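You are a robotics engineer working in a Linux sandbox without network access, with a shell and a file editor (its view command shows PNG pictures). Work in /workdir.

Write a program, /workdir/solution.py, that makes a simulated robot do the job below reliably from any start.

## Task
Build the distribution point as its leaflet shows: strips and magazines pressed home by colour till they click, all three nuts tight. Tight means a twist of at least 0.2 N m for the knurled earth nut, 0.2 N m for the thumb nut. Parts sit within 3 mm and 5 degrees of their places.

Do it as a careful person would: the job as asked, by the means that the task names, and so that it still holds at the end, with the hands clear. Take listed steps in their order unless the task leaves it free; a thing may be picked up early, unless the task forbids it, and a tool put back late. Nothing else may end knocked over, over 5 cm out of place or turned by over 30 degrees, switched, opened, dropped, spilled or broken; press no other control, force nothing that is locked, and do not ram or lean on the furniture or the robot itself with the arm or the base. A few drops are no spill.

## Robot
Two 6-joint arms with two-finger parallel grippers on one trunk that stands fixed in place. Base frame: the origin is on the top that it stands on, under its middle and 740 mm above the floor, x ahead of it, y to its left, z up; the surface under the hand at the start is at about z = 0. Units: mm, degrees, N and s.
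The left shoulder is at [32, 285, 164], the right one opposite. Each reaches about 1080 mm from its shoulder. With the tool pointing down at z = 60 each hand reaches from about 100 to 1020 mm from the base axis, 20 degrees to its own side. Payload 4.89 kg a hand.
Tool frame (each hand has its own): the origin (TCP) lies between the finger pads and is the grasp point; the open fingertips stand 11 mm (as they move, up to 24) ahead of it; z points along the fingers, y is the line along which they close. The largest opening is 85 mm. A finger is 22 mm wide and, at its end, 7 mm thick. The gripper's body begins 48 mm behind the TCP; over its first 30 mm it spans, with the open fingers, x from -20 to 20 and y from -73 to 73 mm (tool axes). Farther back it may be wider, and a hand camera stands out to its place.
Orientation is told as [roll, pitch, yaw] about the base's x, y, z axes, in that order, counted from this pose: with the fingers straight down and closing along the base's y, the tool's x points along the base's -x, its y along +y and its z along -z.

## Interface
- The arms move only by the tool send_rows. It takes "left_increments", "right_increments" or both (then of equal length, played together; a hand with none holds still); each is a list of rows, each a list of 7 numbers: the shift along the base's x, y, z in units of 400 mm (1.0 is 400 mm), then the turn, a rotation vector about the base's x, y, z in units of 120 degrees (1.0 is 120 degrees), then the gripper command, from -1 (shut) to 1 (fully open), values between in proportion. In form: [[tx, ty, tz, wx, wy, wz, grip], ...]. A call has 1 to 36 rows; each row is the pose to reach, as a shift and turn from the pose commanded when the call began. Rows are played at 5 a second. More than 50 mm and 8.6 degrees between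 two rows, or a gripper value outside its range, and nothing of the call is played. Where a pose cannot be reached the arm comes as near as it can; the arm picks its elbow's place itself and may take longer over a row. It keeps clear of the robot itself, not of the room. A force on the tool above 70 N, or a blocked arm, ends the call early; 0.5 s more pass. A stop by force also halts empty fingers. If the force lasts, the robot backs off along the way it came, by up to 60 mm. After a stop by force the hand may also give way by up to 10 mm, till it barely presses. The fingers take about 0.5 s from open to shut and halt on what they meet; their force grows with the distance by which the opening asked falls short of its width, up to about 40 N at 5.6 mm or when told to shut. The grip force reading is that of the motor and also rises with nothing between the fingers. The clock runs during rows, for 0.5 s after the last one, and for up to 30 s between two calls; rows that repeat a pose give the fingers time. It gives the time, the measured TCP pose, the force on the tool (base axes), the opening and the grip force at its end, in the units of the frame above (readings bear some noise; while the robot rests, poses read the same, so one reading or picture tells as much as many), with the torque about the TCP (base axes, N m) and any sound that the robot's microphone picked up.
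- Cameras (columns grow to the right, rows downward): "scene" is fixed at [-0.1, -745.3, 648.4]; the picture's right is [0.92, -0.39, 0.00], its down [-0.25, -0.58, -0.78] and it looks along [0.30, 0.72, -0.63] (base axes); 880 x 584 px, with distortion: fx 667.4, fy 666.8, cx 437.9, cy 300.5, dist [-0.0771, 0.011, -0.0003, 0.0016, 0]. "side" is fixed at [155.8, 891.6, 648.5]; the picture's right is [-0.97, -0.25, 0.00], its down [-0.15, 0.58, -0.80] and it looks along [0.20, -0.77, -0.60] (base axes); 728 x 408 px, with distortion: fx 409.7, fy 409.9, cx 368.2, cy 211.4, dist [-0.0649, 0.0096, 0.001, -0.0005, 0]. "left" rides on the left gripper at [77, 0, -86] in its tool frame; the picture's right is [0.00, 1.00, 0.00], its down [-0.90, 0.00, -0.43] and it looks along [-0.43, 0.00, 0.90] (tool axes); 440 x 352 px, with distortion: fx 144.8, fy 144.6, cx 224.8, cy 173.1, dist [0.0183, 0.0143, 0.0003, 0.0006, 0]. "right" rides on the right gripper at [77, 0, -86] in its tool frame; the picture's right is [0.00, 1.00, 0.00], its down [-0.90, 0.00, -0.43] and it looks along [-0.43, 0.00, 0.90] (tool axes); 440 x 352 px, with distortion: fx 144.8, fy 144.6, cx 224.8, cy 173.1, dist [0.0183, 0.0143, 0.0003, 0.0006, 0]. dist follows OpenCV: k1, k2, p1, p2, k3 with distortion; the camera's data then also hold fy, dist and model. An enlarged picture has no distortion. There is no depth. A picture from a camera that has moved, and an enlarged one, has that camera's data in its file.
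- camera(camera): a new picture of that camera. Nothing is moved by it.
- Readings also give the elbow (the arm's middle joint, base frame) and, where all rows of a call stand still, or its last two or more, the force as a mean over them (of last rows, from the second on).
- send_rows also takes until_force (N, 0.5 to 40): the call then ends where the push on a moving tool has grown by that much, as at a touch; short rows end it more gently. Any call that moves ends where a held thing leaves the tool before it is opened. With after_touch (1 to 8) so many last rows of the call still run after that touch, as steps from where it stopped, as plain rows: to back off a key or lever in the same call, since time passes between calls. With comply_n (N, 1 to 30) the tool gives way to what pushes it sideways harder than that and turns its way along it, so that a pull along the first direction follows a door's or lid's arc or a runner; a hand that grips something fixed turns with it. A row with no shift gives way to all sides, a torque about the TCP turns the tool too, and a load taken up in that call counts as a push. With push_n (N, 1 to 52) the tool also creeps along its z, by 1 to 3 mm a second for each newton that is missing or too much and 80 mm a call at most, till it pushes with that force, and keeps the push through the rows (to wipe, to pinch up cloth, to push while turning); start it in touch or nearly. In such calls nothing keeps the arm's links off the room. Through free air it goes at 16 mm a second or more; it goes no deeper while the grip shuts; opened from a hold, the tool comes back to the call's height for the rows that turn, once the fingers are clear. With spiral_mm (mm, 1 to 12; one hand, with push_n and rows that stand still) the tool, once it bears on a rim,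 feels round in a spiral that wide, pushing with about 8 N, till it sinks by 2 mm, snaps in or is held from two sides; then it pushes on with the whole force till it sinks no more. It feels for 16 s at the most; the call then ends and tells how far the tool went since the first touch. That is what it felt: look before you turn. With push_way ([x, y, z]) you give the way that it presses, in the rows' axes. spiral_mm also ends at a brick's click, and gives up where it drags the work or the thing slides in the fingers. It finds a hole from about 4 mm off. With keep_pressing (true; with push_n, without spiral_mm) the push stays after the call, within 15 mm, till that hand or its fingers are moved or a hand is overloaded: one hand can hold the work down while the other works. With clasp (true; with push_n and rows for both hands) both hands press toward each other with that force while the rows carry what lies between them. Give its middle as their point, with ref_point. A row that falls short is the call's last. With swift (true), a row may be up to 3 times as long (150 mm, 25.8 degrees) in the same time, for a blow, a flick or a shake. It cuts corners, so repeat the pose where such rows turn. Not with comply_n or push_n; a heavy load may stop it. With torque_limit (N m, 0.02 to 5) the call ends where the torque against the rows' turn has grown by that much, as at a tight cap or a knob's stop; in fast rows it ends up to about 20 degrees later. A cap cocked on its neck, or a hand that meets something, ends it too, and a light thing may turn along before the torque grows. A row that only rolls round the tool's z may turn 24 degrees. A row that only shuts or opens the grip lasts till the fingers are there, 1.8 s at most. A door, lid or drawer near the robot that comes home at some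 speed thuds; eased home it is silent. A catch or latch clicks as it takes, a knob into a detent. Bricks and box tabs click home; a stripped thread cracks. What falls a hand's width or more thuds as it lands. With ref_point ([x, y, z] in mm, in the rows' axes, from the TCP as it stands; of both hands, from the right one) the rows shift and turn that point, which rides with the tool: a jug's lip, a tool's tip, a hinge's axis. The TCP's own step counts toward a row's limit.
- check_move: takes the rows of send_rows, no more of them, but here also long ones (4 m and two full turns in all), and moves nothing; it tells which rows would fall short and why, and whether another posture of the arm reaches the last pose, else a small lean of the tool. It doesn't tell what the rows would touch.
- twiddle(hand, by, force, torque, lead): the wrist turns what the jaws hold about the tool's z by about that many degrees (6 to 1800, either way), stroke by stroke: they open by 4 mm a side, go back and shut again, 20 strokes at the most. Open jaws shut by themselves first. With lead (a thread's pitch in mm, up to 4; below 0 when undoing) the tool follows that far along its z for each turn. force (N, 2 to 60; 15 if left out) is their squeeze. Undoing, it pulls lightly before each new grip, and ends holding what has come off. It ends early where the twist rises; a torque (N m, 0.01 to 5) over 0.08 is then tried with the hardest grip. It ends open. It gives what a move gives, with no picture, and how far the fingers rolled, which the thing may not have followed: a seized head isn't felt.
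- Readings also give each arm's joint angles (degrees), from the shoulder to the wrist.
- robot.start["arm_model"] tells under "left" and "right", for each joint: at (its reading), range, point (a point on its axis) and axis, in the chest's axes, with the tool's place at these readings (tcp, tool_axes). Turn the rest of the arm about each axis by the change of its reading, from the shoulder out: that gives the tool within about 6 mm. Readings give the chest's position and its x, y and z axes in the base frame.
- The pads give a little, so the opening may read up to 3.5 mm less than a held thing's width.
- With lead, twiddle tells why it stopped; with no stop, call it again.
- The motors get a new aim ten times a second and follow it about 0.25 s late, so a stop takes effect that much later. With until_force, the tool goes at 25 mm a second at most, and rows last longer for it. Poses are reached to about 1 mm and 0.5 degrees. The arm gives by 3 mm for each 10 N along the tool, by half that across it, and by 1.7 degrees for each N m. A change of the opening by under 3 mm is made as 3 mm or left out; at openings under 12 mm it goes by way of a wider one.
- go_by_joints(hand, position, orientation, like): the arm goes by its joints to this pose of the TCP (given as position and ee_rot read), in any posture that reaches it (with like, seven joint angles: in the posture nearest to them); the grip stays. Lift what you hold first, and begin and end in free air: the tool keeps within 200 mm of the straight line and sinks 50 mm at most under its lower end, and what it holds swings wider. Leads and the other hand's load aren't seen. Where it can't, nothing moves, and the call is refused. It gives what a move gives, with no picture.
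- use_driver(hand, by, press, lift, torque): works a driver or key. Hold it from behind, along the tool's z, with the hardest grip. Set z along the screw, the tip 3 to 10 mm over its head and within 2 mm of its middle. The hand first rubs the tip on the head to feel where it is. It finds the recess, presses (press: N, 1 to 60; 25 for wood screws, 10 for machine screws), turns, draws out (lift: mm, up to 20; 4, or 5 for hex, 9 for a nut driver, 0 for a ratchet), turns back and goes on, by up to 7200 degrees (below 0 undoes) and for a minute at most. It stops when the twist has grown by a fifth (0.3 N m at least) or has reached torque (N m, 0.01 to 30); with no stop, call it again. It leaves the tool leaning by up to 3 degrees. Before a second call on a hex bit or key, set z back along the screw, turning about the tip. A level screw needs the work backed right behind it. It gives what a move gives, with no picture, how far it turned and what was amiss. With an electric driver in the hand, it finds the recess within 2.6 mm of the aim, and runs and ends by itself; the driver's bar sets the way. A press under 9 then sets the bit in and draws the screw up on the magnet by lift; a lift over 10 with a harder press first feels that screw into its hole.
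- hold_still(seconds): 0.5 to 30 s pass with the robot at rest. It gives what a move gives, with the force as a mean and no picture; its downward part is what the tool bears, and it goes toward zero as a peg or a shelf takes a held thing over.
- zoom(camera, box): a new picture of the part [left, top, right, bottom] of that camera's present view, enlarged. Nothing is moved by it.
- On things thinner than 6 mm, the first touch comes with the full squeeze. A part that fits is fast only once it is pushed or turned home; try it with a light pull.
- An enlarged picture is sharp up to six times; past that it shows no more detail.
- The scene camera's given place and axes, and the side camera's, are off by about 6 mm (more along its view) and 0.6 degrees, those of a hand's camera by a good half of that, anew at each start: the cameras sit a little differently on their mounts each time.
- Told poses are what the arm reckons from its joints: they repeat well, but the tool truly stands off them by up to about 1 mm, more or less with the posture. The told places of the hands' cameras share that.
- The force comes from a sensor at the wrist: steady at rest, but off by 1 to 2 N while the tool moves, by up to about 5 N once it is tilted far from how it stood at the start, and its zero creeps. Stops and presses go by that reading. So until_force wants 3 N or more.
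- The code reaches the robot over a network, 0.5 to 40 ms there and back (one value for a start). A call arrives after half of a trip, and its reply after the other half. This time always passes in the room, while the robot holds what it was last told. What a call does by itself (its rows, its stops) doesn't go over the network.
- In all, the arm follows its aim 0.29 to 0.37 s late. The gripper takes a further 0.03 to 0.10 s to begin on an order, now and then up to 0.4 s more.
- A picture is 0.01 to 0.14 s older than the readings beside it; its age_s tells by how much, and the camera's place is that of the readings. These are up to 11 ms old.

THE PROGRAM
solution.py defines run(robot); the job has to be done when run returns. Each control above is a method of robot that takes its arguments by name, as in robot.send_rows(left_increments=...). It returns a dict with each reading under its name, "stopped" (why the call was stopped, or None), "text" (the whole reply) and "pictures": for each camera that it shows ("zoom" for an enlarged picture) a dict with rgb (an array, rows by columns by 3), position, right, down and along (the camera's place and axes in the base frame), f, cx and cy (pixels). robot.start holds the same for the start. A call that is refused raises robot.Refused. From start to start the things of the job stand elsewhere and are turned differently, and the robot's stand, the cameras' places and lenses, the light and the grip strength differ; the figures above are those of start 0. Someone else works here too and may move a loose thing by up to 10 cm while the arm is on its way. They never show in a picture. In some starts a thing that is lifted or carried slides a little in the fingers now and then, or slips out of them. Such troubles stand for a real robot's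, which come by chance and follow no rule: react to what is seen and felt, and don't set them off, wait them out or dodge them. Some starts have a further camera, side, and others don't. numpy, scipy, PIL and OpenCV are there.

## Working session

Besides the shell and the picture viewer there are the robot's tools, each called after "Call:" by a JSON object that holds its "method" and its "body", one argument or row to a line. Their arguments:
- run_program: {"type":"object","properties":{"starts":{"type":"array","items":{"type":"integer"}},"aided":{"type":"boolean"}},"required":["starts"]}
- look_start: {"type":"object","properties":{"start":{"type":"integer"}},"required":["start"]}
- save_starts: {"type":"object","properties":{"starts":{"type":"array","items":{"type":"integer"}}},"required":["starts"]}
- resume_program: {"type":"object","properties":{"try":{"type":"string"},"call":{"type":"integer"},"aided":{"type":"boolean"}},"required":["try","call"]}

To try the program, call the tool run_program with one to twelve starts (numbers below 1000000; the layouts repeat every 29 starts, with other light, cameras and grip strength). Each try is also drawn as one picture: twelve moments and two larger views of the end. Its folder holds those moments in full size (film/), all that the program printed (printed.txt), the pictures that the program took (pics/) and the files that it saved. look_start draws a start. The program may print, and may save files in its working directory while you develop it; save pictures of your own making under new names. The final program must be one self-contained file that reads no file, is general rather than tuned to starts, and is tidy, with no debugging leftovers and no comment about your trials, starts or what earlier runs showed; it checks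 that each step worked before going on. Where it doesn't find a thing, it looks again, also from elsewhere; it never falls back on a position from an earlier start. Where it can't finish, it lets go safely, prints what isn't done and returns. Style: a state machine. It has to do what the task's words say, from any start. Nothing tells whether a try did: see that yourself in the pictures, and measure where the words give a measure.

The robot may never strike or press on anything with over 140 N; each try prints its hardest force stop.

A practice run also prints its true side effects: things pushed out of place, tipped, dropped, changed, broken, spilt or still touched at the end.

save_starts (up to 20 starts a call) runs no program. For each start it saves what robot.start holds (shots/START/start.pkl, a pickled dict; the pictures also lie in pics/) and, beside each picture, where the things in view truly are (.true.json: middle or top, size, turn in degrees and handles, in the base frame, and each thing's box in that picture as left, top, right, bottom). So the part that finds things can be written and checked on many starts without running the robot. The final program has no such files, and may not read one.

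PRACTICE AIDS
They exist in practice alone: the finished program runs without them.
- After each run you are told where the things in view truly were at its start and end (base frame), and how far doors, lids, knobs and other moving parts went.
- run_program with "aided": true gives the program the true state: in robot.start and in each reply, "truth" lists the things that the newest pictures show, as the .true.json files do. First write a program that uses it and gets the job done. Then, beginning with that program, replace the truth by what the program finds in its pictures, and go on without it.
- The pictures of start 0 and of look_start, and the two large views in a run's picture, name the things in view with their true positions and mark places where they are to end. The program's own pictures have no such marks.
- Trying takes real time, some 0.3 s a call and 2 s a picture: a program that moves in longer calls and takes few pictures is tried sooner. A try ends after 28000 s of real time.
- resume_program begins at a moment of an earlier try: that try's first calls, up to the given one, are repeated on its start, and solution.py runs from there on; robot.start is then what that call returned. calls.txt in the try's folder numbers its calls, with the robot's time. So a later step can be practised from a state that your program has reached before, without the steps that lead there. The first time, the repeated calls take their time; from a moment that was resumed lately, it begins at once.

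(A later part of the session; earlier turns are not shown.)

```bash
cd /workdir/dev; cat a_geom.py b_things.py
```

```text
"""Builds the distribution point: earth bar and nut, grommets, strips, magazines, cover and thumb nuts.

The hand cameras are calibrated on the fingers, every thing is measured by fitting its edges to enlarged
pictures, and a state machine takes the parts through find, pick, turn over, fit and check.
Units are mm, degrees, N and s; poses are 4 x 4 matrices in the base frame unless named otherwise.
"""
import collections
import contextlib
import copy
import dataclasses
import functools
import itertools
import math
import re
import typing

import cv2
import numpy as np
from scipy.spatial.transform import Rotation

# ---------------------------------------------------------------------------------------------- geometry

X, Y, Z = np.eye(3)


def pose(rot=None, at=(0, 0, 0)):
    out = np.eye(4)
    if rot is not None:
        out[:3, :3] = rot
    out[:3, 3] = at
    return out


def shift(x=0.0, y=0.0, z=0.0):
    return pose(at=(x, y, z))


def rotvec_matrix(radians):
    return cv2.Rodrigues(np.asarray(radians, float))[0]


def turn(axis, degrees):
    return pose(rotvec_matrix(np.asarray(axis, float) * math.radians(degrees)))


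def inv(p):
    return pose(p[:3, :3].T, -p[:3, :3].T @ p[:3, 3])


def apply(p, points):
    return np.asarray(points, float) @ p[:3, :3].T + p[:3, 3]


def unit(v):
    return v / np.maximum(np.linalg.norm(v, axis=-1, keepdims=True), 1e-12)


def rotvec_of(p):
    """The turn of a pose as a rotation vector in degrees."""
    return Rotation.from_matrix(p[:3, :3]).as_rotvec(degrees=True)


def from_twist(twist):
    """A pose from a shift and a rotation vector in degrees."""
    return pose(rotvec_matrix(np.radians(twist[3:])), twist[:3])


def to_twist(p):
    return np.concatenate([p[:3, 3], rotvec_of(p)])


def gap(a, b):
    """Distance and angle between two poses."""
    d = to_twist(inv(a) @ b)
    return np.linalg.norm(d[:3]), np.linalg.norm(d[3:])


def nearest_axis(direction):
    return np.sign(direction) * (np.arange(3) == np.abs(direction).argmax())


def heading(p):
    return math.degrees(math.atan2(p[1, 0], p[0, 0]))


def on_table(x, y, yaw):
    return shift(x, y) @ turn(Z, yaw)


def wrap(degrees):
    return (degrees + 180.0) % 360.0 - 180.0


def lattice(*axes):
    return np.stack(np.meshgrid(*axes, indexing="ij"), -1)


def ramp(values, low, high):
    return np.clip((values - low) / (high - low), 0, 1)


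class Solid:
    """A rigid thing made of boxes and upright cylinders, with the edges that a picture of it shows."""

    def __init__(self, boxes=(), cylinders=(), rings=(), lines=(), spacing=2.0):
        # boxes: (x0, x1, y0, y1, z0, z1, colour); cylinders: (x, y, radius, z0, z1, colour)
        # rings: (x, y, z, radius) and lines: (start, end) are further edges; a colour ending in "~" shows none
        self.pieces = list(boxes), list(cylinders), list(rings)
        spans = np.array([b[:6] for b in boxes], float).reshape(-1, 3, 2)
        self.low, self.high = spans.min(2), spans.max(2)
        self.cylinders = np.array([c[:5] for c in cylinders], float).reshape(-1, 5)
        self.colours = [b[6] for b in boxes] + [c[5] for c in cylinders]
        self.spacing = spacing
        c = self.cylinders
        self.all_low = np.vstack([self.low, np.c_[c[:, :2] - c[:, 2:3], c[:, 3]]])
        self.all_high = np.vstack([self.high, np.c_[c[:, :2] + c[:, 2:3], c[:, 4]]])
        self.bounds = np.array([self.all_low.min(0), self.all_high.max(0)])
        self.corners = np.array(list(itertools.product(*self.bounds.T)))
        edges = [*self._box_edges(), *self._round_edges(rings), *self._line_edges(lines)]
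        edges = np.vstack(edges) if edges else np.zeros((0, 9))
        self.points, self.tangents, self.outward = edges[:, :3], edges[:, 3:6], edges[:, 6:]

    def piece_at(self, points):
        """The index of the last piece that holds each point, or -1."""
        p = points[:, None]
        c = self.cylinders
        in_box = ((p > self.low) & (p < self.high)).all(2)
        in_cylinder = (np.hypot(p[..., 0] - c[:, 0], p[..., 1] - c[:, 1]) < c[:, 2]) \
            & (p[..., 2] > c[:, 3]) & (p[..., 2] < c[:, 4])
        inside = np.hstack([in_box, in_cylinder])
        return np.where(inside.any(1), inside.shape[1] - 1 - inside[:, ::-1].argmax(1), -1)

    def _true_edges(self, points, tangents, first, second):
        """Keeps the points where the surface bends or changes its colour."""
        offsets = np.array([a * first + b * second for a, b in ((1, 1), (1, -1), (-1, -1), (-1, 1))])
        pieces = np.array([self.piece_at(points + 0.03 * o) for o in offsets])
        names = np.array(self.colours + [""])[pieces]
        filled = pieces >= 0
        kinds = np.array([len(set(n) - {""}) for n in names.T])
        count = filled.sum(0)
        keep = ((count == 1) | (count == 3) | ((count == 2) & (kinds == 2))) & ~np.char.endswith(names, "~").any(0)
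        outward = unit((offsets * ~filled[..., None]).sum(0))
        return np.hstack([points, tangents, outward])[keep]

    def _box_edges(self):
        for low, high in zip(self.low, self.high):
            for axis in range(3):
                length = high[axis] - low[axis]
                if length < 2.5:
                    continue
                count = max(1, int(length / self.spacing))
                u, v = (axis + 1) % 3, (axis + 2) % 3
                for a, b in itertools.product((low[u], high[u]), (low[v], high[v])):
                    points = np.zeros((count, 3))
                    points[:, axis] = low[axis] + (np.arange(count) + 0.5) * length / count
                    points[:, u], points[:, v] = a, b
                    along, first, second = (np.tile(np.eye(3)[k], (count, 1)) for k in (axis, u, v))
                    yield self._true_edges(points, along, first, second)

    def _round_edges(self, rings):
        circles = [(x, y, z, r, False) for x, y, r, z0, z1 in self.cylinders for z in (z0, z1)]
        for x, y, z, radius, drawn in circles + [(*ring, True) for ring in rings]:
            count = max(16, int(2 * math.pi * radius / self.spacing))
            angle = np.arange(count) * 2 * math.pi / count
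            radial = np.c_[np.cos(angle), np.sin(angle), np.zeros(count)]
            points, tangents, up = (x, y, z) + radius * radial, np.cross(Z, radial), np.tile(Z, (count, 1))
            yield np.hstack([points, tangents, up]) if drawn else self._true_edges(points, tangents, radial, up)

    @staticmethod
    def _line_edges(lines, count=12):
        for start, end in np.array(lines, float):
            points = np.linspace(start, end, count)
            yield np.hstack([points, np.tile(unit(end - start), (count, 1)), np.zeros((count, 3))])

    def joined(self, other, x, y, z):
        """This solid with the other one set into it at that place."""
        (boxes, cylinders, rings), (more_boxes, more_cylinders, more_rings) = self.pieces, other.pieces
        return Solid(boxes + [(*np.add(b[:6], (x, x, y, y, z, z)), b[6]) for b in more_boxes],
                     cylinders + [(*np.add(c[:5], (x, y, 0, z, z)), c[5]) for c in more_cylinders],
                     rings + [np.add(ring, (x, y, z, 0)) for ring in more_rings], spacing=self.spacing)

    def with_edges(self, points, tangents):
        """The same shape with no other edges than these."""
        twin = copy.copy(self)
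        twin.points, twin.tangents, twin.outward, twin.spacing = points, tangents, 0 * points, math.inf
        return twin

    def edges_from(self, eye):
        """Edge points, their tangents and outward directions, with the outlines of cylinders seen from the eye."""
        points, tangents, outward = [self.points], [self.tangents], [self.outward]
        for (x, y, radius, z0, z1), colour in zip(self.cylinders, self.colours[len(self.low):]):
            count = int((z1 - z0) / self.spacing)
            distance = math.hypot(eye[0] - x, eye[1] - y)
            if count < 2 or distance < 1.5 * radius or colour.endswith("~"):
                continue
            for sign in (1, -1):
                angle = math.atan2(eye[1] - y, eye[0] - x) + sign * math.acos(radius / distance)
                radial = np.array([math.cos(angle), math.sin(angle), 0.0])
                heights = z0 + (np.arange(count) + 0.5) * (z1 - z0) / count
                points.append((x, y, 0) + radius * radial + heights[:, None] * Z)
                tangents.append(np.tile(Z, (count, 1)))
                outward.append(np.tile(radial, (count, 1)))
        return np.vstack(points), np.vstack(tangents), np.vstack(outward)

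    def first_hit(self, starts, ends, margin=0.0):
        """For each segment the piece that it meets first (or -1), and how far along it that is."""
        starts, ends = np.broadcast_arrays(starts, ends)
        way = ends - starts
        way = np.where(np.abs(way) < 1e-9, 1e-9, way)
        a = (self.all_low - margin - starts[:, None]) / way[:, None]
        b = (self.all_high + margin - starts[:, None]) / way[:, None]
        enter, leave = np.minimum(a, b).max(2), np.maximum(a, b).min(2)
        if len(self.cylinders):
            offset = starts[:, None, :2] - self.cylinders[:, :2]
            square = (way[:, :2] ** 2).sum(1)[:, None]
            middle = -(offset * way[:, None, :2]).sum(2) / square
            spread = middle ** 2 - ((offset ** 2).sum(2) - (self.cylinders[:, 2] + margin) ** 2) / square
            half = np.where(spread > 0, np.sqrt(np.abs(spread)), -1e9)
            n = len(self.low)
            enter[:, n:] = np.maximum(enter[:, n:], middle - half)
            leave[:, n:] = np.minimum(leave[:, n:], middle + half)
        enter = np.where((enter < leave) & (leave > 0) & (enter < 1), enter, np.inf)
        depth = enter.min(1)
        return np.where(np.isfinite(depth), enter.argmin(1), -1), depth

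    def distance(self, points):
        """How far each point is from the pieces' bounding boxes (below 0 inside)."""
        d = np.maximum(self.all_low - points[:, None], points[:, None] - self.all_high)
        return (np.linalg.norm(np.maximum(d, 0), axis=2) + np.minimum(d.max(2), 0)).min(1)


def mirrored(boxes, x=False, y=False):
    """The boxes together with their mirror images."""
    boxes = list(boxes)
    if x:
        boxes += [(-b[1], -b[0], *b[2:]) for b in boxes]
    if y:
        boxes += [(b[0], b[1], -b[3], -b[2], *b[4:]) for b in boxes]
    return boxes


# ------------------------------------------------------------------------------------------------ things
# Each thing's frame has its origin under its middle as it stands upright, x along its length.

ROW_Y = {"green": -12.0, "orange": 26.0, "blue": 64.0}     # the strips' rows across the case
STUD_Y, POST_X, SLOT_X = -60.0, 87.0, 65.0
FLOOR, WALL_TOP, STUD_TOP, POST_TOP, COVER_TOP = 4.5, 31.0, 45.0, 98.0, 54.0
DETOUR = 40.0       # the cost of a grip after which a part has to be set down as it lay
HAND_GAP = 46.0     # between two hands along a part that both hold
HANDLE = (-34.45, 34.45, -6.7, 6.7, COVER_TOP, 74.3)


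def case_solid(colour, fine):
    boxes = [(-106, 106, -94, 94, 0, FLOOR, "grey"), (-106, 106, 90.1, 94, 0, WALL_TOP, "grey"),
             (-53, 53, -94, -90.1, 0, WALL_TOP, "grey"), (-106, 106, -94, -90.1, 0, 11.1, "grey"),
             (-35.8, 35.8, STUD_Y - 10.3, STUD_Y + 10.3, 1, 20.7, "grey")]
    boxes += mirrored([(102.1, 106, -94, 94, 0, WALL_TOP, "grey"), (77, 106, -94, -90.1, 0, WALL_TOP, "grey"),
                       (52.35, 65.7, -27.8, 80, 1, 20.9, "grey")], x=True)
    boxes += [(-52, 52, y - 7, y + 7, 3, FLOOR, stripe) for stripe, y in ROW_Y.items()]
    cylinders = [(0, STUD_Y, 3, 10, STUD_TOP - 1.2, "brass")]
    for x in (POST_X, -POST_X):
        cylinders += [(x, 0, 2.9, 20, POST_TOP - 1.6, "grey"), (x, 0, 6, 1, 29.4, "grey")]
    if fine:
        boxes += mirrored([(52.6, 66.1, y - 13.5, y + 13.5, 19, 29.4, "grey~") for y in ROW_Y.values()], x=True)
        boxes += mirrored([(24, 34.5, STUD_Y + s * 7, STUD_Y + s * 10.5, 10, 25, "grey~") for s in (1, -1)], x=True)
    return Solid(boxes, cylinders, spacing=3.0)


def strip_solid(colour, fine):
    boxes = [(-62, 62, -10, 10, 0, 19.8, colour)] + mirrored([(-52, 52, 3, 9, 19, 24.6, colour)], y=True)
    return Solid(boxes + mirrored([(-51.3, 51.3, 3, 9, 24.5, 31.4, "white")], y=True), spacing=1.5)


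def magazine_solid(colour, fine):
    boxes = [(-57.75, 57.75, -10.95, 10.95, 10.7, 27.4, colour), (-48, 48, -2.6, 2.6, 1.6, 11, "brass"),
             (-46.7, 46.7, -1.5, 1.5, 0.1, 11, "brass")]
    boxes += mirrored([(52.2, 57.75, -10.95, 10.95, 0, 11, colour)], x=True)
    if fine:
        boxes += [(-53, 53, -6.45, 6.45, 27, 27.8, "black")]
        boxes += [(10.4 * i - 50.55, 10.4 * i - 43.05, -5.15, 5.15, 27, 28.5, "white") for i in range(10)]
    else:
        boxes += [(-52, 52, -6, 6, 27, 28, "white")]
    return Solid(boxes, spacing=1.5)


def bar_solid(colour, fine):
    screws = (-30, -21, 21, 30)
    boxes = [(-35.75, 35.75, -6.85, 6.85, 0, 12, colour)] + [(x - 1.5, x + 1.5, -6.9, 6.9, 4.5, 7.5, "black~") for x in screws]
    return Solid(boxes, [(x, 0, 2.95, 11, 12.1, "white") for x in screws], [(0, 0, z, 3.8) for z in (-0.2, 12)], spacing=1.0)


def grommet_solid(colour, fine):
    boxes = mirrored([(-15.9, 15.9, 2.55, 7.45, 0, 19.2, colour)], y=True) + [(-11.6, 11.6, -4, 4, 0, 19.2, colour)]
    return Solid(boxes, spacing=1.0)


def nut_solid(colour, fine):
    cylinders = [(0, 0, 13, 5.3, 15.4, colour), (0, 0, 8, 0, 6, colour)]
    return Solid(cylinders=cylinders, rings=[(0, 0, z, 3.3) for z in (-0.3, 15.9)], spacing=1.0)


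def cover_solid(colour, fine):
    """The cover's opaque parts: its rim, corner posts, handle and the rings round its holes."""
    boxes = mirrored([(102.8, 106.25, -94.25, 94.25, 0, 7.8, colour)], x=True)
    boxes += mirrored([(-106.25, 106.25, 90.8, 94.25, 0, 7.8, colour)], y=True)
    boxes += mirrored([(102.8, 106.25, 90.8, 94.25, 0, COVER_TOP, colour)], x=True, y=True)
    rings = [(x, 0, COVER_TOP + 0.1, r) for x in (POST_X, -POST_X) for r in (3.9, 9.35)]
    return Solid(boxes + [(*HANDLE, colour)], rings=rings, spacing=2.0)


@dataclasses.dataclass(frozen=True)
class Kind:
    """What all things of one kind have in common."""
    name: str
    solid: typing.Callable      # makes its shape from a colour, in fine or in coarse detail
    patch: tuple                # by which it is noticed from above: length, width, height, and breadth of its border
    rests: tuple = ((0, 0, 1),)     # its own axes that may point up as it lies on the table
    width: float = 0.0          # between the fingers, as it stands upright
    tips: float = 3.0           # how far over its underside the fingertips stay
    entry: float = 0.0          # how far over its seat it first meets the case
    inside: float = 0.0         # how far over its seat it is surely past that rim
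    push: float = 10.0          # the force that takes it home
    snaps: bool = False         # it clicks home, and is long enough for two hands


FACES = ((0, 0, 1), (0, 1, 0), (0, -1, 0), (0, 0, -1))
CASE = Kind("case", case_solid, (212, 188, 10, 9))
COVER = Kind("cover", cover_solid, CASE.patch, width=14, tips=59, entry=14, inside=5)
BAR = Kind("bar", bar_solid, (72, 15, 8, 8), FACES, width=14, tips=2, entry=23, inside=2)
NUT = Kind("nut", nut_solid, (24, 24, 9, 12), ((0, 0, 1), (1, 0, 0), (0, 0, -1)), width=26, tips=4, entry=11, inside=8.5)
GROMMET = Kind("grommet", grommet_solid, (32, 17, 11, 9), ((0, 0, 1), (0, 1, 0), (1, 0, 0)), width=15, entry=20, inside=14, push=18)
STRIP = Kind("strip", strip_solid, (120, 24, 16, 12), FACES, width=20, entry=9, inside=4.5, push=32, snaps=True)
MAGAZINE = Kind("magazine", magazine_solid, STRIP.patch, FACES, width=22, tips=6, entry=11, inside=5, push=32, snaps=True)


class Thing:
    """A thing of the job: its shape, its seat in the case, and where it is believed to be.

    A hold is its pose in the frame of the tool that has it; a grip is the tool's pose in its frame.
    """

    def __init__(self, name, kind, colour, seat=(0, 0, 0)):
        self.name, self.kind, self.colour, self.seat = name, kind, colour, shift(*seat)
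        self.solid, self.sketch = kind.solid(colour, True), kind.solid(colour, False)
        self.halo = "black" if kind is COVER else colour        # the shade that should not go on round it
        low, high = self.solid.bounds
        self.size, self.middle = high - low, (low + high) / 2
        top = COVER_TOP if kind is COVER else high[2]
        blocks = [(low[0], high[0], low[1], high[1], 0, top, "~")] + [(*HANDLE, "~")] * (kind is COVER)
        self.block = self.sketch if kind is STRIP else self.solid if kind is CASE else Solid(blocks)
        hull = lattice(*[np.linspace(a, b, 2 + int((b - a) / 30)) for a, b in zip(low, (*high[:2], top))]).reshape(-1, 3)
        self.hull = np.c_[hull, np.zeros(len(hull))]
        self.rim = np.c_[self.solid.points, np.zeros(len(self.solid.points))][::1 + len(self.solid.points) // 300]
        self.pose = None        # in the base frame, while it lies loose
        self.score = 0.0        # how well it matched the picture there
        self.last_place = None  # where to look first when it is lost
        self.seated = False     # it sits at its seat, or (a nut) on its thread
        self.tight = False      # a nut has taken the torque
        self.done = False

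    def lose(self, at):
        self.pose, self.score, self.last_place = None, 0.0, apply(at, self.middle)[:2]

    def take_in(self, part):
        """From now on the part's edges help to tell where this thing is."""
        self.solid = self.solid.joined(part.solid, *part.seat[:3, 3])
        self.sketch = self.sketch.joined(part.sketch, *part.seat[:3, 3])

    def is_over(self, case, at):
        """Whether with that pose it stands upright in the way into its seat."""
        offset = inv(case @ self.seat) @ at
        lined_up = self.kind is NUT or abs(offset[1, 0]) < 0.05
        return lined_up and offset[2, 2] > 0.99 and np.linalg.norm(offset[:2, 3]) < 2.5 and offset[2, 3] < self.kind.inside

    def resting(self, up):
        """Its pose with the given axis of its own upward and its middle over the origin of the table."""
        up = np.asarray(up, float)
        along = Z if up[0] or up[1] and self.kind is NUT else X
        lying = pose(np.array([along, np.cross(up, along), up]))
        return shift(z=abs(up @ self.size) / 2) @ lying @ pose(at=-self.middle)

    def doubt(self, up):
        """How much better it has to match to be taken to lie with that axis upward; on its head it shows little of itself."""
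        return 0.15 * (up[2] < -0.5) if self.kind.snaps else 0.02 * (up[2] < 0.5)

    def aligned(self, at, axis, direction, middle):
        """The pose after the least turn that lays its axis along the direction, with its middle at that point."""
        turned = Rotation.align_vectors([direction], [at[:3, :3] @ axis])[0].as_matrix() @ at[:3, :3]
        return pose(turned, middle - turned @ self.middle)

    def rolled(self, at, degrees):
        """The pose after a turn about its own length."""
        return at @ pose(at=self.middle) @ turn(X, degrees) @ pose(at=-self.middle)

    def squared(self, hold):
        """The hold once the pads have lined it up between them."""
        if self.kind is NUT:
            hold = hold @ turn(Z, math.degrees(math.atan2(-hold[1, 0], hold[1, 1])))
        return self.aligned(hold, nearest_axis(hold[1, :3]), Y, apply(hold, self.middle) * (1, 0, 1))

    def width(self, hold):
        """The opening of the fingers in that hold."""
        closing = np.abs(hold[1, :3]).argmax()
        return self.kind.width if closing == 1 else self.size[closing]

    def rest_in(self, hold):
        """Of its axes that can point up when it is set down from that hold, the one nearest to its top."""
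        axes = np.vstack([self.kind.rests, np.negative(self.kind.rests)])
        return max(axes, key=lambda axis: min(-hold[2, :3] @ axis, 0.55) + 0.01 * axis[2])

    def can_go_in(self, hold):
        return abs(hold[1, 1]) > 0.8 and -hold[2, 2] > (0.9 if self.kind is NUT else 0.55)

    def grip(self, up, yaw=0.0, along=0.0, lean=0.0, tilt=0.0):
        """A grip from the side of that axis.

        The tool leans about the line along which its fingers close, and tilts across that line.
        """
        tips = (self.kind.tips if up[2] > 0 else 3.0) + np.abs(np.sin(np.radians([lean, tilt]))) @ (11, 19)
        at_tips = inv(self.resting(up)) @ shift(along, 0, tips) @ turn(Z, yaw) @ turn(X, tilt) @ turn(Y, lean) @ TOOL_DOWN
        return at_tips @ shift(z=-fingertip(self.width(inv(at_tips))))

    def tipping_grip(self, up, new_up, side):
        """A grip that leans halfway between two of its axes, so that it can be set down with either one upward."""
        ahead, closing = -unit(up + new_up), side * np.cross(up, new_up)
        tips = self.middle + sum(axis * (9.3 - abs(axis @ self.size) / 2) for axis in (up, new_up))
        at_tips = pose(np.c_[np.cross(closing, ahead), closing, ahead], tips)
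        return at_tips @ shift(z=-fingertip(self.width(inv(at_tips))))

    @functools.cache
    def grips(self, up):
        """(cost, grip) for the ways to pick it up with that axis upward; those that get it no nearer to upright cost most."""
        kind, up, upright = self.kind, np.array(up), up[2] > 0
        yaws, alongs, leans, tilts = (0, 180), (0,), (0, 15, -15, 30, -30, 45, -45)[:7 if upright else 5], (0, 12, -12, 22, -22)
        if kind is NUT:
            yaws, leans = range(0, 360, 30 if up[2] else 180), (0,)
        elif kind is COVER:
            leans, tilts = leans[:5], (0,)
        elif kind is BAR:
            alongs = (0, 10, -10, 24, -24)
        elif kind.snaps:
            alongs = (0, 12, -12, 30, -30, 45, -45) if upright else (8, -8, 23, -23, 38, -38)
        tilts = [tilt for tilt in tilts if abs(up @ self.size) - 3 - 28 * abs(math.sin(math.radians(tilt))) > 3]
        options = []
        if not upright and not kind.snaps:
            options = [(0.0, turn(Z, spin) @ self.tipping_grip(up, new_up, side))
                       for spin in range(0, 360, 30 if kind is NUT and up[2] else 360) for side in (1, -1)
                       for new_up in ([Z] if up[2] == 0 else [X] if kind is NUT else [Y, -Y])]
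        for yaw, along, lean, tilt in itertools.product(yaws, alongs, leans, tilts):
            off_middle = HAND_GAP - abs(along) if kind.snaps and up[1] else abs(along)
            cost = abs(lean) / 3 + abs(tilt) / 1.5 + off_middle / 3 + DETOUR * (not upright and not kind.snaps)
            options.append((cost, self.grip(up, yaw, along, lean, tilt)))
        return options


def make_parts():
    """The parts in the leaflet's order."""
    parts = [Thing("earth bar", BAR, "brass", (0, STUD_Y, 22)), Thing("earth nut", NUT, "brass", (0, STUD_Y, 34))]
    ends = (("first", 1), ("second", -1))
    parts += [Thing(f"{name} grommet", GROMMET, "black", (end * SLOT_X, -92, 12)) for name, end in ends]
    parts += [Thing(f"{colour} {kind.name}", kind, colour, (0, y, z))
              for kind, z in ((STRIP, 22), (MAGAZINE, 43)) for colour, y in ROW_Y.items()]
    parts += [Thing("cover", COVER, "grey", (0, 0, 32))]
    return parts + [Thing(f"{name} thumb nut", NUT, "black", (end * POST_X, 0, 32 + COVER_TOP)) for name, end in ends]
```

```bash
cd /workdir/dev; cat d_arm.py
```

```text
# -------------------------------------------------------------------------------------------------- arms

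TOOL_DOWN = pose(np.diag([-1.0, 1.0, -1.0]))
CAMERA = shift(77, 0, -86) @ turn(Y, -25.5) @ turn(Z, 90)       # a hand camera in its tool's frame, as it is told
FULL_OPENING = 85.3
MAX_ROWS = 36


class Trouble(Exception):
    """A step did not work out; the state machine decides what to do about it."""


def fingertip(opening):
    """How far the fingertips stand ahead of the TCP at this opening."""
    return math.sqrt(57.5 ** 2 - (opening / 2 - 5.7) ** 2) - 33.0


@functools.lru_cache
def hand_balls(opening):
    """Balls (x, y, z, radius) in the tool frame that cover the hand; the fingers are given as points."""
    tip, half = fingertip(opening), opening / 2
    finger = [(x, half + y, tip - z, 0) for x in (-11, 0, 11) for y in (0, 7) for z in (0, 9, 18, 28)]
    finger += [(x, half + 13.5, tip - z, 0) for x in (-7, 7) for z in (11, 20, 30)]
    finger += [(0, half + 7, tip - 42, 13), (0, half + 22, tip - 50, 11), (0, half / 2 + 42, tip / 2 - 58, 11),
               (0, 59, -80, 13), (9, half * 0.7 + 8, tip - 62, 11), (-9, half * 0.7 + 8, tip - 62, 11), (0, 22, -80, 21)]
    body = [(0, 0, -68, 20), (0, 0, -115, 41), (0, 0, -145, 41), (84, 0, -104, 24), (55, 0, -118, 12),
            (-44, 0, -104, 20), (-44, 0, -122, 20)]
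    return np.array(finger + [(x, -y, z, r) for x, y, z, r in finger] + body, float)


@functools.lru_cache
def hand_solid(opening):
    """What the hand hides from its own camera, in the tool frame."""
    tip, half = fingertip(opening), opening / 2
    return Solid(mirrored([(-11, 11, half, half + 7, tip - 38, tip, "~"), (-8, 8, half + 6, half + 14, tip - 38, tip - 8, "~"),
                           (-19, 19, half - 2, half + 36, -90, tip - 40, "~"), (-15, 15, half, half + 16, -90, tip - 35, "~")],
                          y=True) + [(-20, 20, -73, 73, -90, -57, "~")])


def chain(start, end, radius, count):
    return np.c_[np.linspace(start, end, count), np.full(count, radius)]


def moved(balls, by):
    return np.c_[apply(by, balls[:, :3]), balls[:, 3]]


def ball_gap(a, b):
    return (np.linalg.norm(a[:, None, :3] - b[:, :3], axis=2) - a[:, 3:] - b[:, 3]).min()


TRUNK = np.vstack([chain((0, 0, 10), (0, 0, 40), 42, 3), chain((-75, 0, 80), (0, 0, 80), 22, 5),
                   chain((-7, 0, 100), (-180, 0, 800), 20, 24)])


class Arm:
    """One arm: its kinematics, its readings and its moves.

    A stance is (azimuth, reach, height, pitch, bend, roll): the wrist's centre in cylinder coordinates about
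    the arm's column, and the three wrist angles. The right arm is treated as the left one's mirror image.
    """

    def __init__(self, robot, side):
        self.robot, self.side = robot, side
        self.mirror = np.array([1.0, 1.0 if side == "left" else -1.0, 1.0])
        model = robot.start["arm_model"][side]
        column, shoulder, _, elbow, wrist1, wrist2, wrist3 = np.array(model["point"]) * self.mirror
        across = np.array(model["axis"][1]) * self.mirror * self.mirror[1]
        self.column = column + np.array(robot.start["chest position"]) * self.mirror
        self.upper = np.linalg.norm(np.cross(elbow - shoulder, across))
        self.fore = np.linalg.norm(wrist1 - elbow)
        self.sideways = abs((wrist2 - column) @ across)
        self.knuckle = abs((wrist3 - wrist2) @ model["axis"][5] if side == "left" else
                           (wrist3 - wrist2) * self.mirror @ model["axis"][5])
        self.tool = np.linalg.norm(np.array(model["tcp"]) * self.mirror - wrist3) + self.knuckle
        self.lens = robot.start["pictures"][side]
        self.read(robot.start)
        self.at = self.measured                 # where the tool stands when nothing pushes it
        self.grip = 1.0
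        self.mount, self.calibrated = np.eye(4), False      # how the camera truly sits against what is told of it
        self.part, self.hold = None, None       # what the fingers hold, and its pose in the tool frame
        self.looks = None                       # its solid with the edges that it showed when it was gripped
        self.engaged = False                    # the hand is among things, and has to back out before it travels

    # kinematics

    def stance(self, tool):
        x_axis, z_axis, at = (tool[:3, k] * self.mirror for k in (0, 2, 3))
        centre = at - self.tool * z_axis - self.column
        reach = math.sqrt(max(centre[0] ** 2 + centre[1] ** 2 - self.sideways ** 2, 0.0))
        azimuth = math.atan2(centre[1], centre[0]) + math.atan2(self.sideways, reach)
        out = np.array([math.cos(azimuth), math.sin(azimuth), 0.0])
        across = np.array([-out[1], out[0], 0.0])
        knuckle = unit(np.cross(z_axis, across))
        angles = (math.atan2(knuckle @ out, knuckle[2]), math.acos(np.clip(-z_axis @ across, -1, 1)),
                  math.atan2(x_axis @ np.cross(z_axis, knuckle), -x_axis @ knuckle))
        pitch, bend, roll = np.degrees(angles)
        return np.array([wrap(math.degrees(azimuth)), reach, centre[2], wrap(pitch - 90) + 90, bend, roll])

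    def _frame(self, stance):
        azimuth, pitch, bend, roll = np.radians(stance[[0, 3, 4, 5]])
        out = np.array([math.cos(azimuth), math.sin(azimuth), 0.0])
        across = np.array([-out[1], out[0], 0.0])
        knuckle = out * math.sin(pitch) + Z * math.cos(pitch)
        down = out * math.cos(pitch) - Z * math.sin(pitch)
        z_axis = down * math.sin(bend) - across * math.cos(bend)
        x_axis = (down * math.cos(bend) + across * math.sin(bend)) * -math.sin(roll) - knuckle * math.cos(roll)
        centre = self.column + stance[1] * out - self.sideways * across + stance[2] * Z
        return out, across, knuckle, x_axis, z_axis, centre

    def tool_pose(self, stance):
        x_axis, z_axis, centre = (v * self.mirror for v in self._frame(stance)[3:])
        return pose(np.c_[x_axis, np.cross(z_axis, x_axis), z_axis], centre + self.tool * z_axis)

    def _shoulder_and_elbow(self, stance):
        pitch = math.radians(stance[3])
        out, up = stance[1] - self.knuckle * math.sin(pitch), stance[2] - self.knuckle * math.cos(pitch)
        cosine = (out ** 2 + up ** 2 - self.upper ** 2 - self.fore ** 2) / (2 * self.upper * self.fore)
        elbow = math.acos(np.clip(cosine, -1, 1))
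        lead = math.atan2(self.fore * math.sin(elbow), self.upper + self.fore * math.cos(elbow))
        return math.degrees(math.atan2(out, up) - lead), math.degrees(elbow)

    def slack(self, stance):
        """Degrees to the nearest limit of the joints' useful ranges (below 0 beyond it)."""
        shoulder, elbow = self._shoulder_and_elbow(stance)
        wrist = 90 + shoulder + elbow - stance[3]
        return min(160 - abs(stance[0]), shoulder + 78, 105 - shoulder, elbow - 16, 158 - elbow, wrist + 55, 262 - wrist,
                   stance[4] - 22, 158 - stance[4], 169 - abs(stance[5]), stance[1] - 60)

    def links(self, stance):
        """Balls that cover the column with the shoulder and upper arm, the forearm, and the wrist."""
        out, across, knuckle, _, z_axis, centre = self._frame(stance)
        lean = math.radians(self._shoulder_and_elbow(stance)[0])
        shoulder = self.column - 138 * across
        elbow = shoulder + self.upper * (out * math.sin(lean) + Z * math.cos(lean))
        wrist2 = centre - self.knuckle * knuckle
        wrist1 = wrist2 + 127 * across
        inner = [chain(self.column - 140 * Z, self.column - 100 * Z, 78, 2), chain(self.column - 40 * Z, self.column + 10 * Z, 62, 2),
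                 chain(self.column, shoulder - 10 * across, 61, 4),
                 chain(shoulder, elbow, 52, 9), chain(elbow - 10 * across, elbow + 135 * across, 60, 4)]
        fore = [chain(elbow + 131 * across, wrist1, 42, 9)]
        wrist = [chain(wrist1 + 15 * across, wrist2, 43, 4), chain(wrist2 - 18 * knuckle, centre, 43, 4),
                 chain(centre - 18 * z_axis, centre + 75 * z_axis, 43, 3)]
        return [np.vstack(balls) * (*self.mirror, 1) for balls in (inner, fore, wrist)]

    def body(self, tool=None, opening=None):
        """Balls that cover the whole arm and its hand."""
        tool = self.at if tool is None else tool
        hand = moved(hand_balls(self.opening if opening is None else opening), tool)
        return np.vstack(self.links(self.stance(tool)) + [hand])

    # readings and moves

    def read(self, reply):
        turned = Rotation.from_euler("xyz", reply[self.side + "_ee_rot"], degrees=True).as_matrix()
        self.measured = pose(turned, reply[self.side + "_position"]) @ TOOL_DOWN
        self.opening = reply[self.side + "_width"]
        self.force = np.array(reply.get(self.side + "_mean force", reply[self.side + "_force"]))
        self.moment = np.array(reply[self.side + "_moment"])
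        self.reply = reply
        return reply

    def rows(self, path):
        """The path as rows; their rotation vectors run on steadily past half a turn."""
        rows, last = [], np.zeros(3)
        for tool in path:
            turned = rotvec_of(tool @ inv(self.at))
            last = min(turned, turned - 360 * unit(turned), key=lambda option: np.linalg.norm(option - last))
            rows.append([*map(float, (tool[:3, 3] - self.at[:3, 3]) / 400), *map(float, last / 120), self.grip])
        return rows

    def send(self, path, opening=None, **options):
        """Plays one row for each pose of the path; an opening of 0 shuts the fingers with their whole force."""
        if opening is not None:
            self.grip = float(np.clip(2 * opening / FULL_OPENING - 1, -1, 1))
        reply = self.read(self.robot.send_rows(**{self.side + "_increments": self.rows(path)}, **options))
        distance, angle = gap(path[-1], self.measured)
        arrived = not reply["stopped"] and "push_n" not in options and distance < 2.0 and angle < 1.0
        self.at = path[-1] if arrived else self.measured
        return reply

    def line(self, goal, step=25.0):
        """Poses on the straight way to the goal, starting and ending gently."""
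        twist = np.r_[goal[:3, 3] - self.at[:3, 3], rotvec_of(goal @ inv(self.at))]
        count = math.ceil(max(np.linalg.norm(twist[:3]) / step, np.linalg.norm(twist[3:]) / 6, 1e-6))
        shares = (np.arange(count + 1) + 0.5).clip(max=count) / count if count > 1 else [1.0]
        return [pose(from_twist(twist * s)[:3, :3] @ self.at[:3, :3], self.at[:3, 3] + twist[:3] * s) for s in shares]

    def follow(self, path, opening=None):
        """Goes along the path through free air and comes to rest at its end."""
        path = list(path) + [path[-1]]
        while path:
            turns = 120 * np.array(self.rows(path[:MAX_ROWS]))[:, 3:6]
            playable = (np.linalg.norm(np.diff(turns, axis=0), axis=1) < 8.4) & (np.linalg.norm(turns[1:], axis=1) < 170)
            count = 1 + int(np.cumprod(playable).sum())
            reply = self.send(path[:count], opening)
            distance, angle = gap(path[count - 1], self.measured)
            if reply["stopped"] or distance > 6 or angle > 3:
                raise Trouble(f"the {self.side} arm did not get through: {reply['stopped'] or 'it fell short'}")
            path = path[count:]

    def slide(self, goal, opening=None, step=25.0):
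        self.follow(self.line(goal, step), opening)

    def set_fingers(self, opening):
        self.send([self.at], opening)

    def sweep(self, stances, step=42.0):
        """Poses along the stances, spaced as one row may go."""
        stances = np.array(stances)
        fine = np.vstack([np.linspace(a, b, 12, endpoint=False) for a, b in zip(stances, stances[1:])] + [stances[-1]])
        poses = [self.tool_pose(s) for s in fine]
        steps = [gap(a, b) for a, b in zip(poses, poses[1:])]
        length = np.r_[0, np.cumsum([max(distance / step, angle / 7.2, 1e-6) for distance, angle in steps])]
        count = math.ceil(length[-1])
        marks = (np.arange(count + 1) + 0.5).clip(max=count) * length[-1] / count
        return np.array([np.interp(marks, length, column) for column in fine.T]).T

    def swing(self, goal):
        """Goes a short way to the goal with each joint turning one way only."""
        self.follow([self.tool_pose(stance) for stance in self.sweep([self.stance(self.at), self.stance(goal)])])

    def refusal(self, path):
        """The first pose of the path that the robot finds out of reach or too near itself, or None."""
        path = [path[i] for i in np.linspace(0, len(path) - 1, min(len(path), 30)).round().astype(int)]
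        reply = self.robot.check_move(**{self.side + "_increments": self.rows(path)})
        short = re.search(r"would fall short: row (\d+)", reply["text"])
        return path[int(short[1]) - 1] if short else None

    def feel(self, way, force, step=3.0):
        """Shifts the tool by that way until it meets the force; tells whether it did."""
        count = min(MAX_ROWS - 1, math.ceil(np.linalg.norm(way) / step))
        path = [pose(at=np.multiply(way, k / count)) @ self.at for k in range(1, count + 1)]
        stopped = self.send(path + path[-1:], until_force=force)["stopped"]
        if stopped and "force" not in stopped:
            raise Trouble(f"the {self.side} arm was stopped: {stopped}")
        return bool(stopped)

    def twiddle(self, **options):
        reply = self.read(self.robot.twiddle(hand=self.side, **options))
        self.at, self.grip = self.measured, 2 * self.opening / FULL_OPENING - 1
        return reply
```

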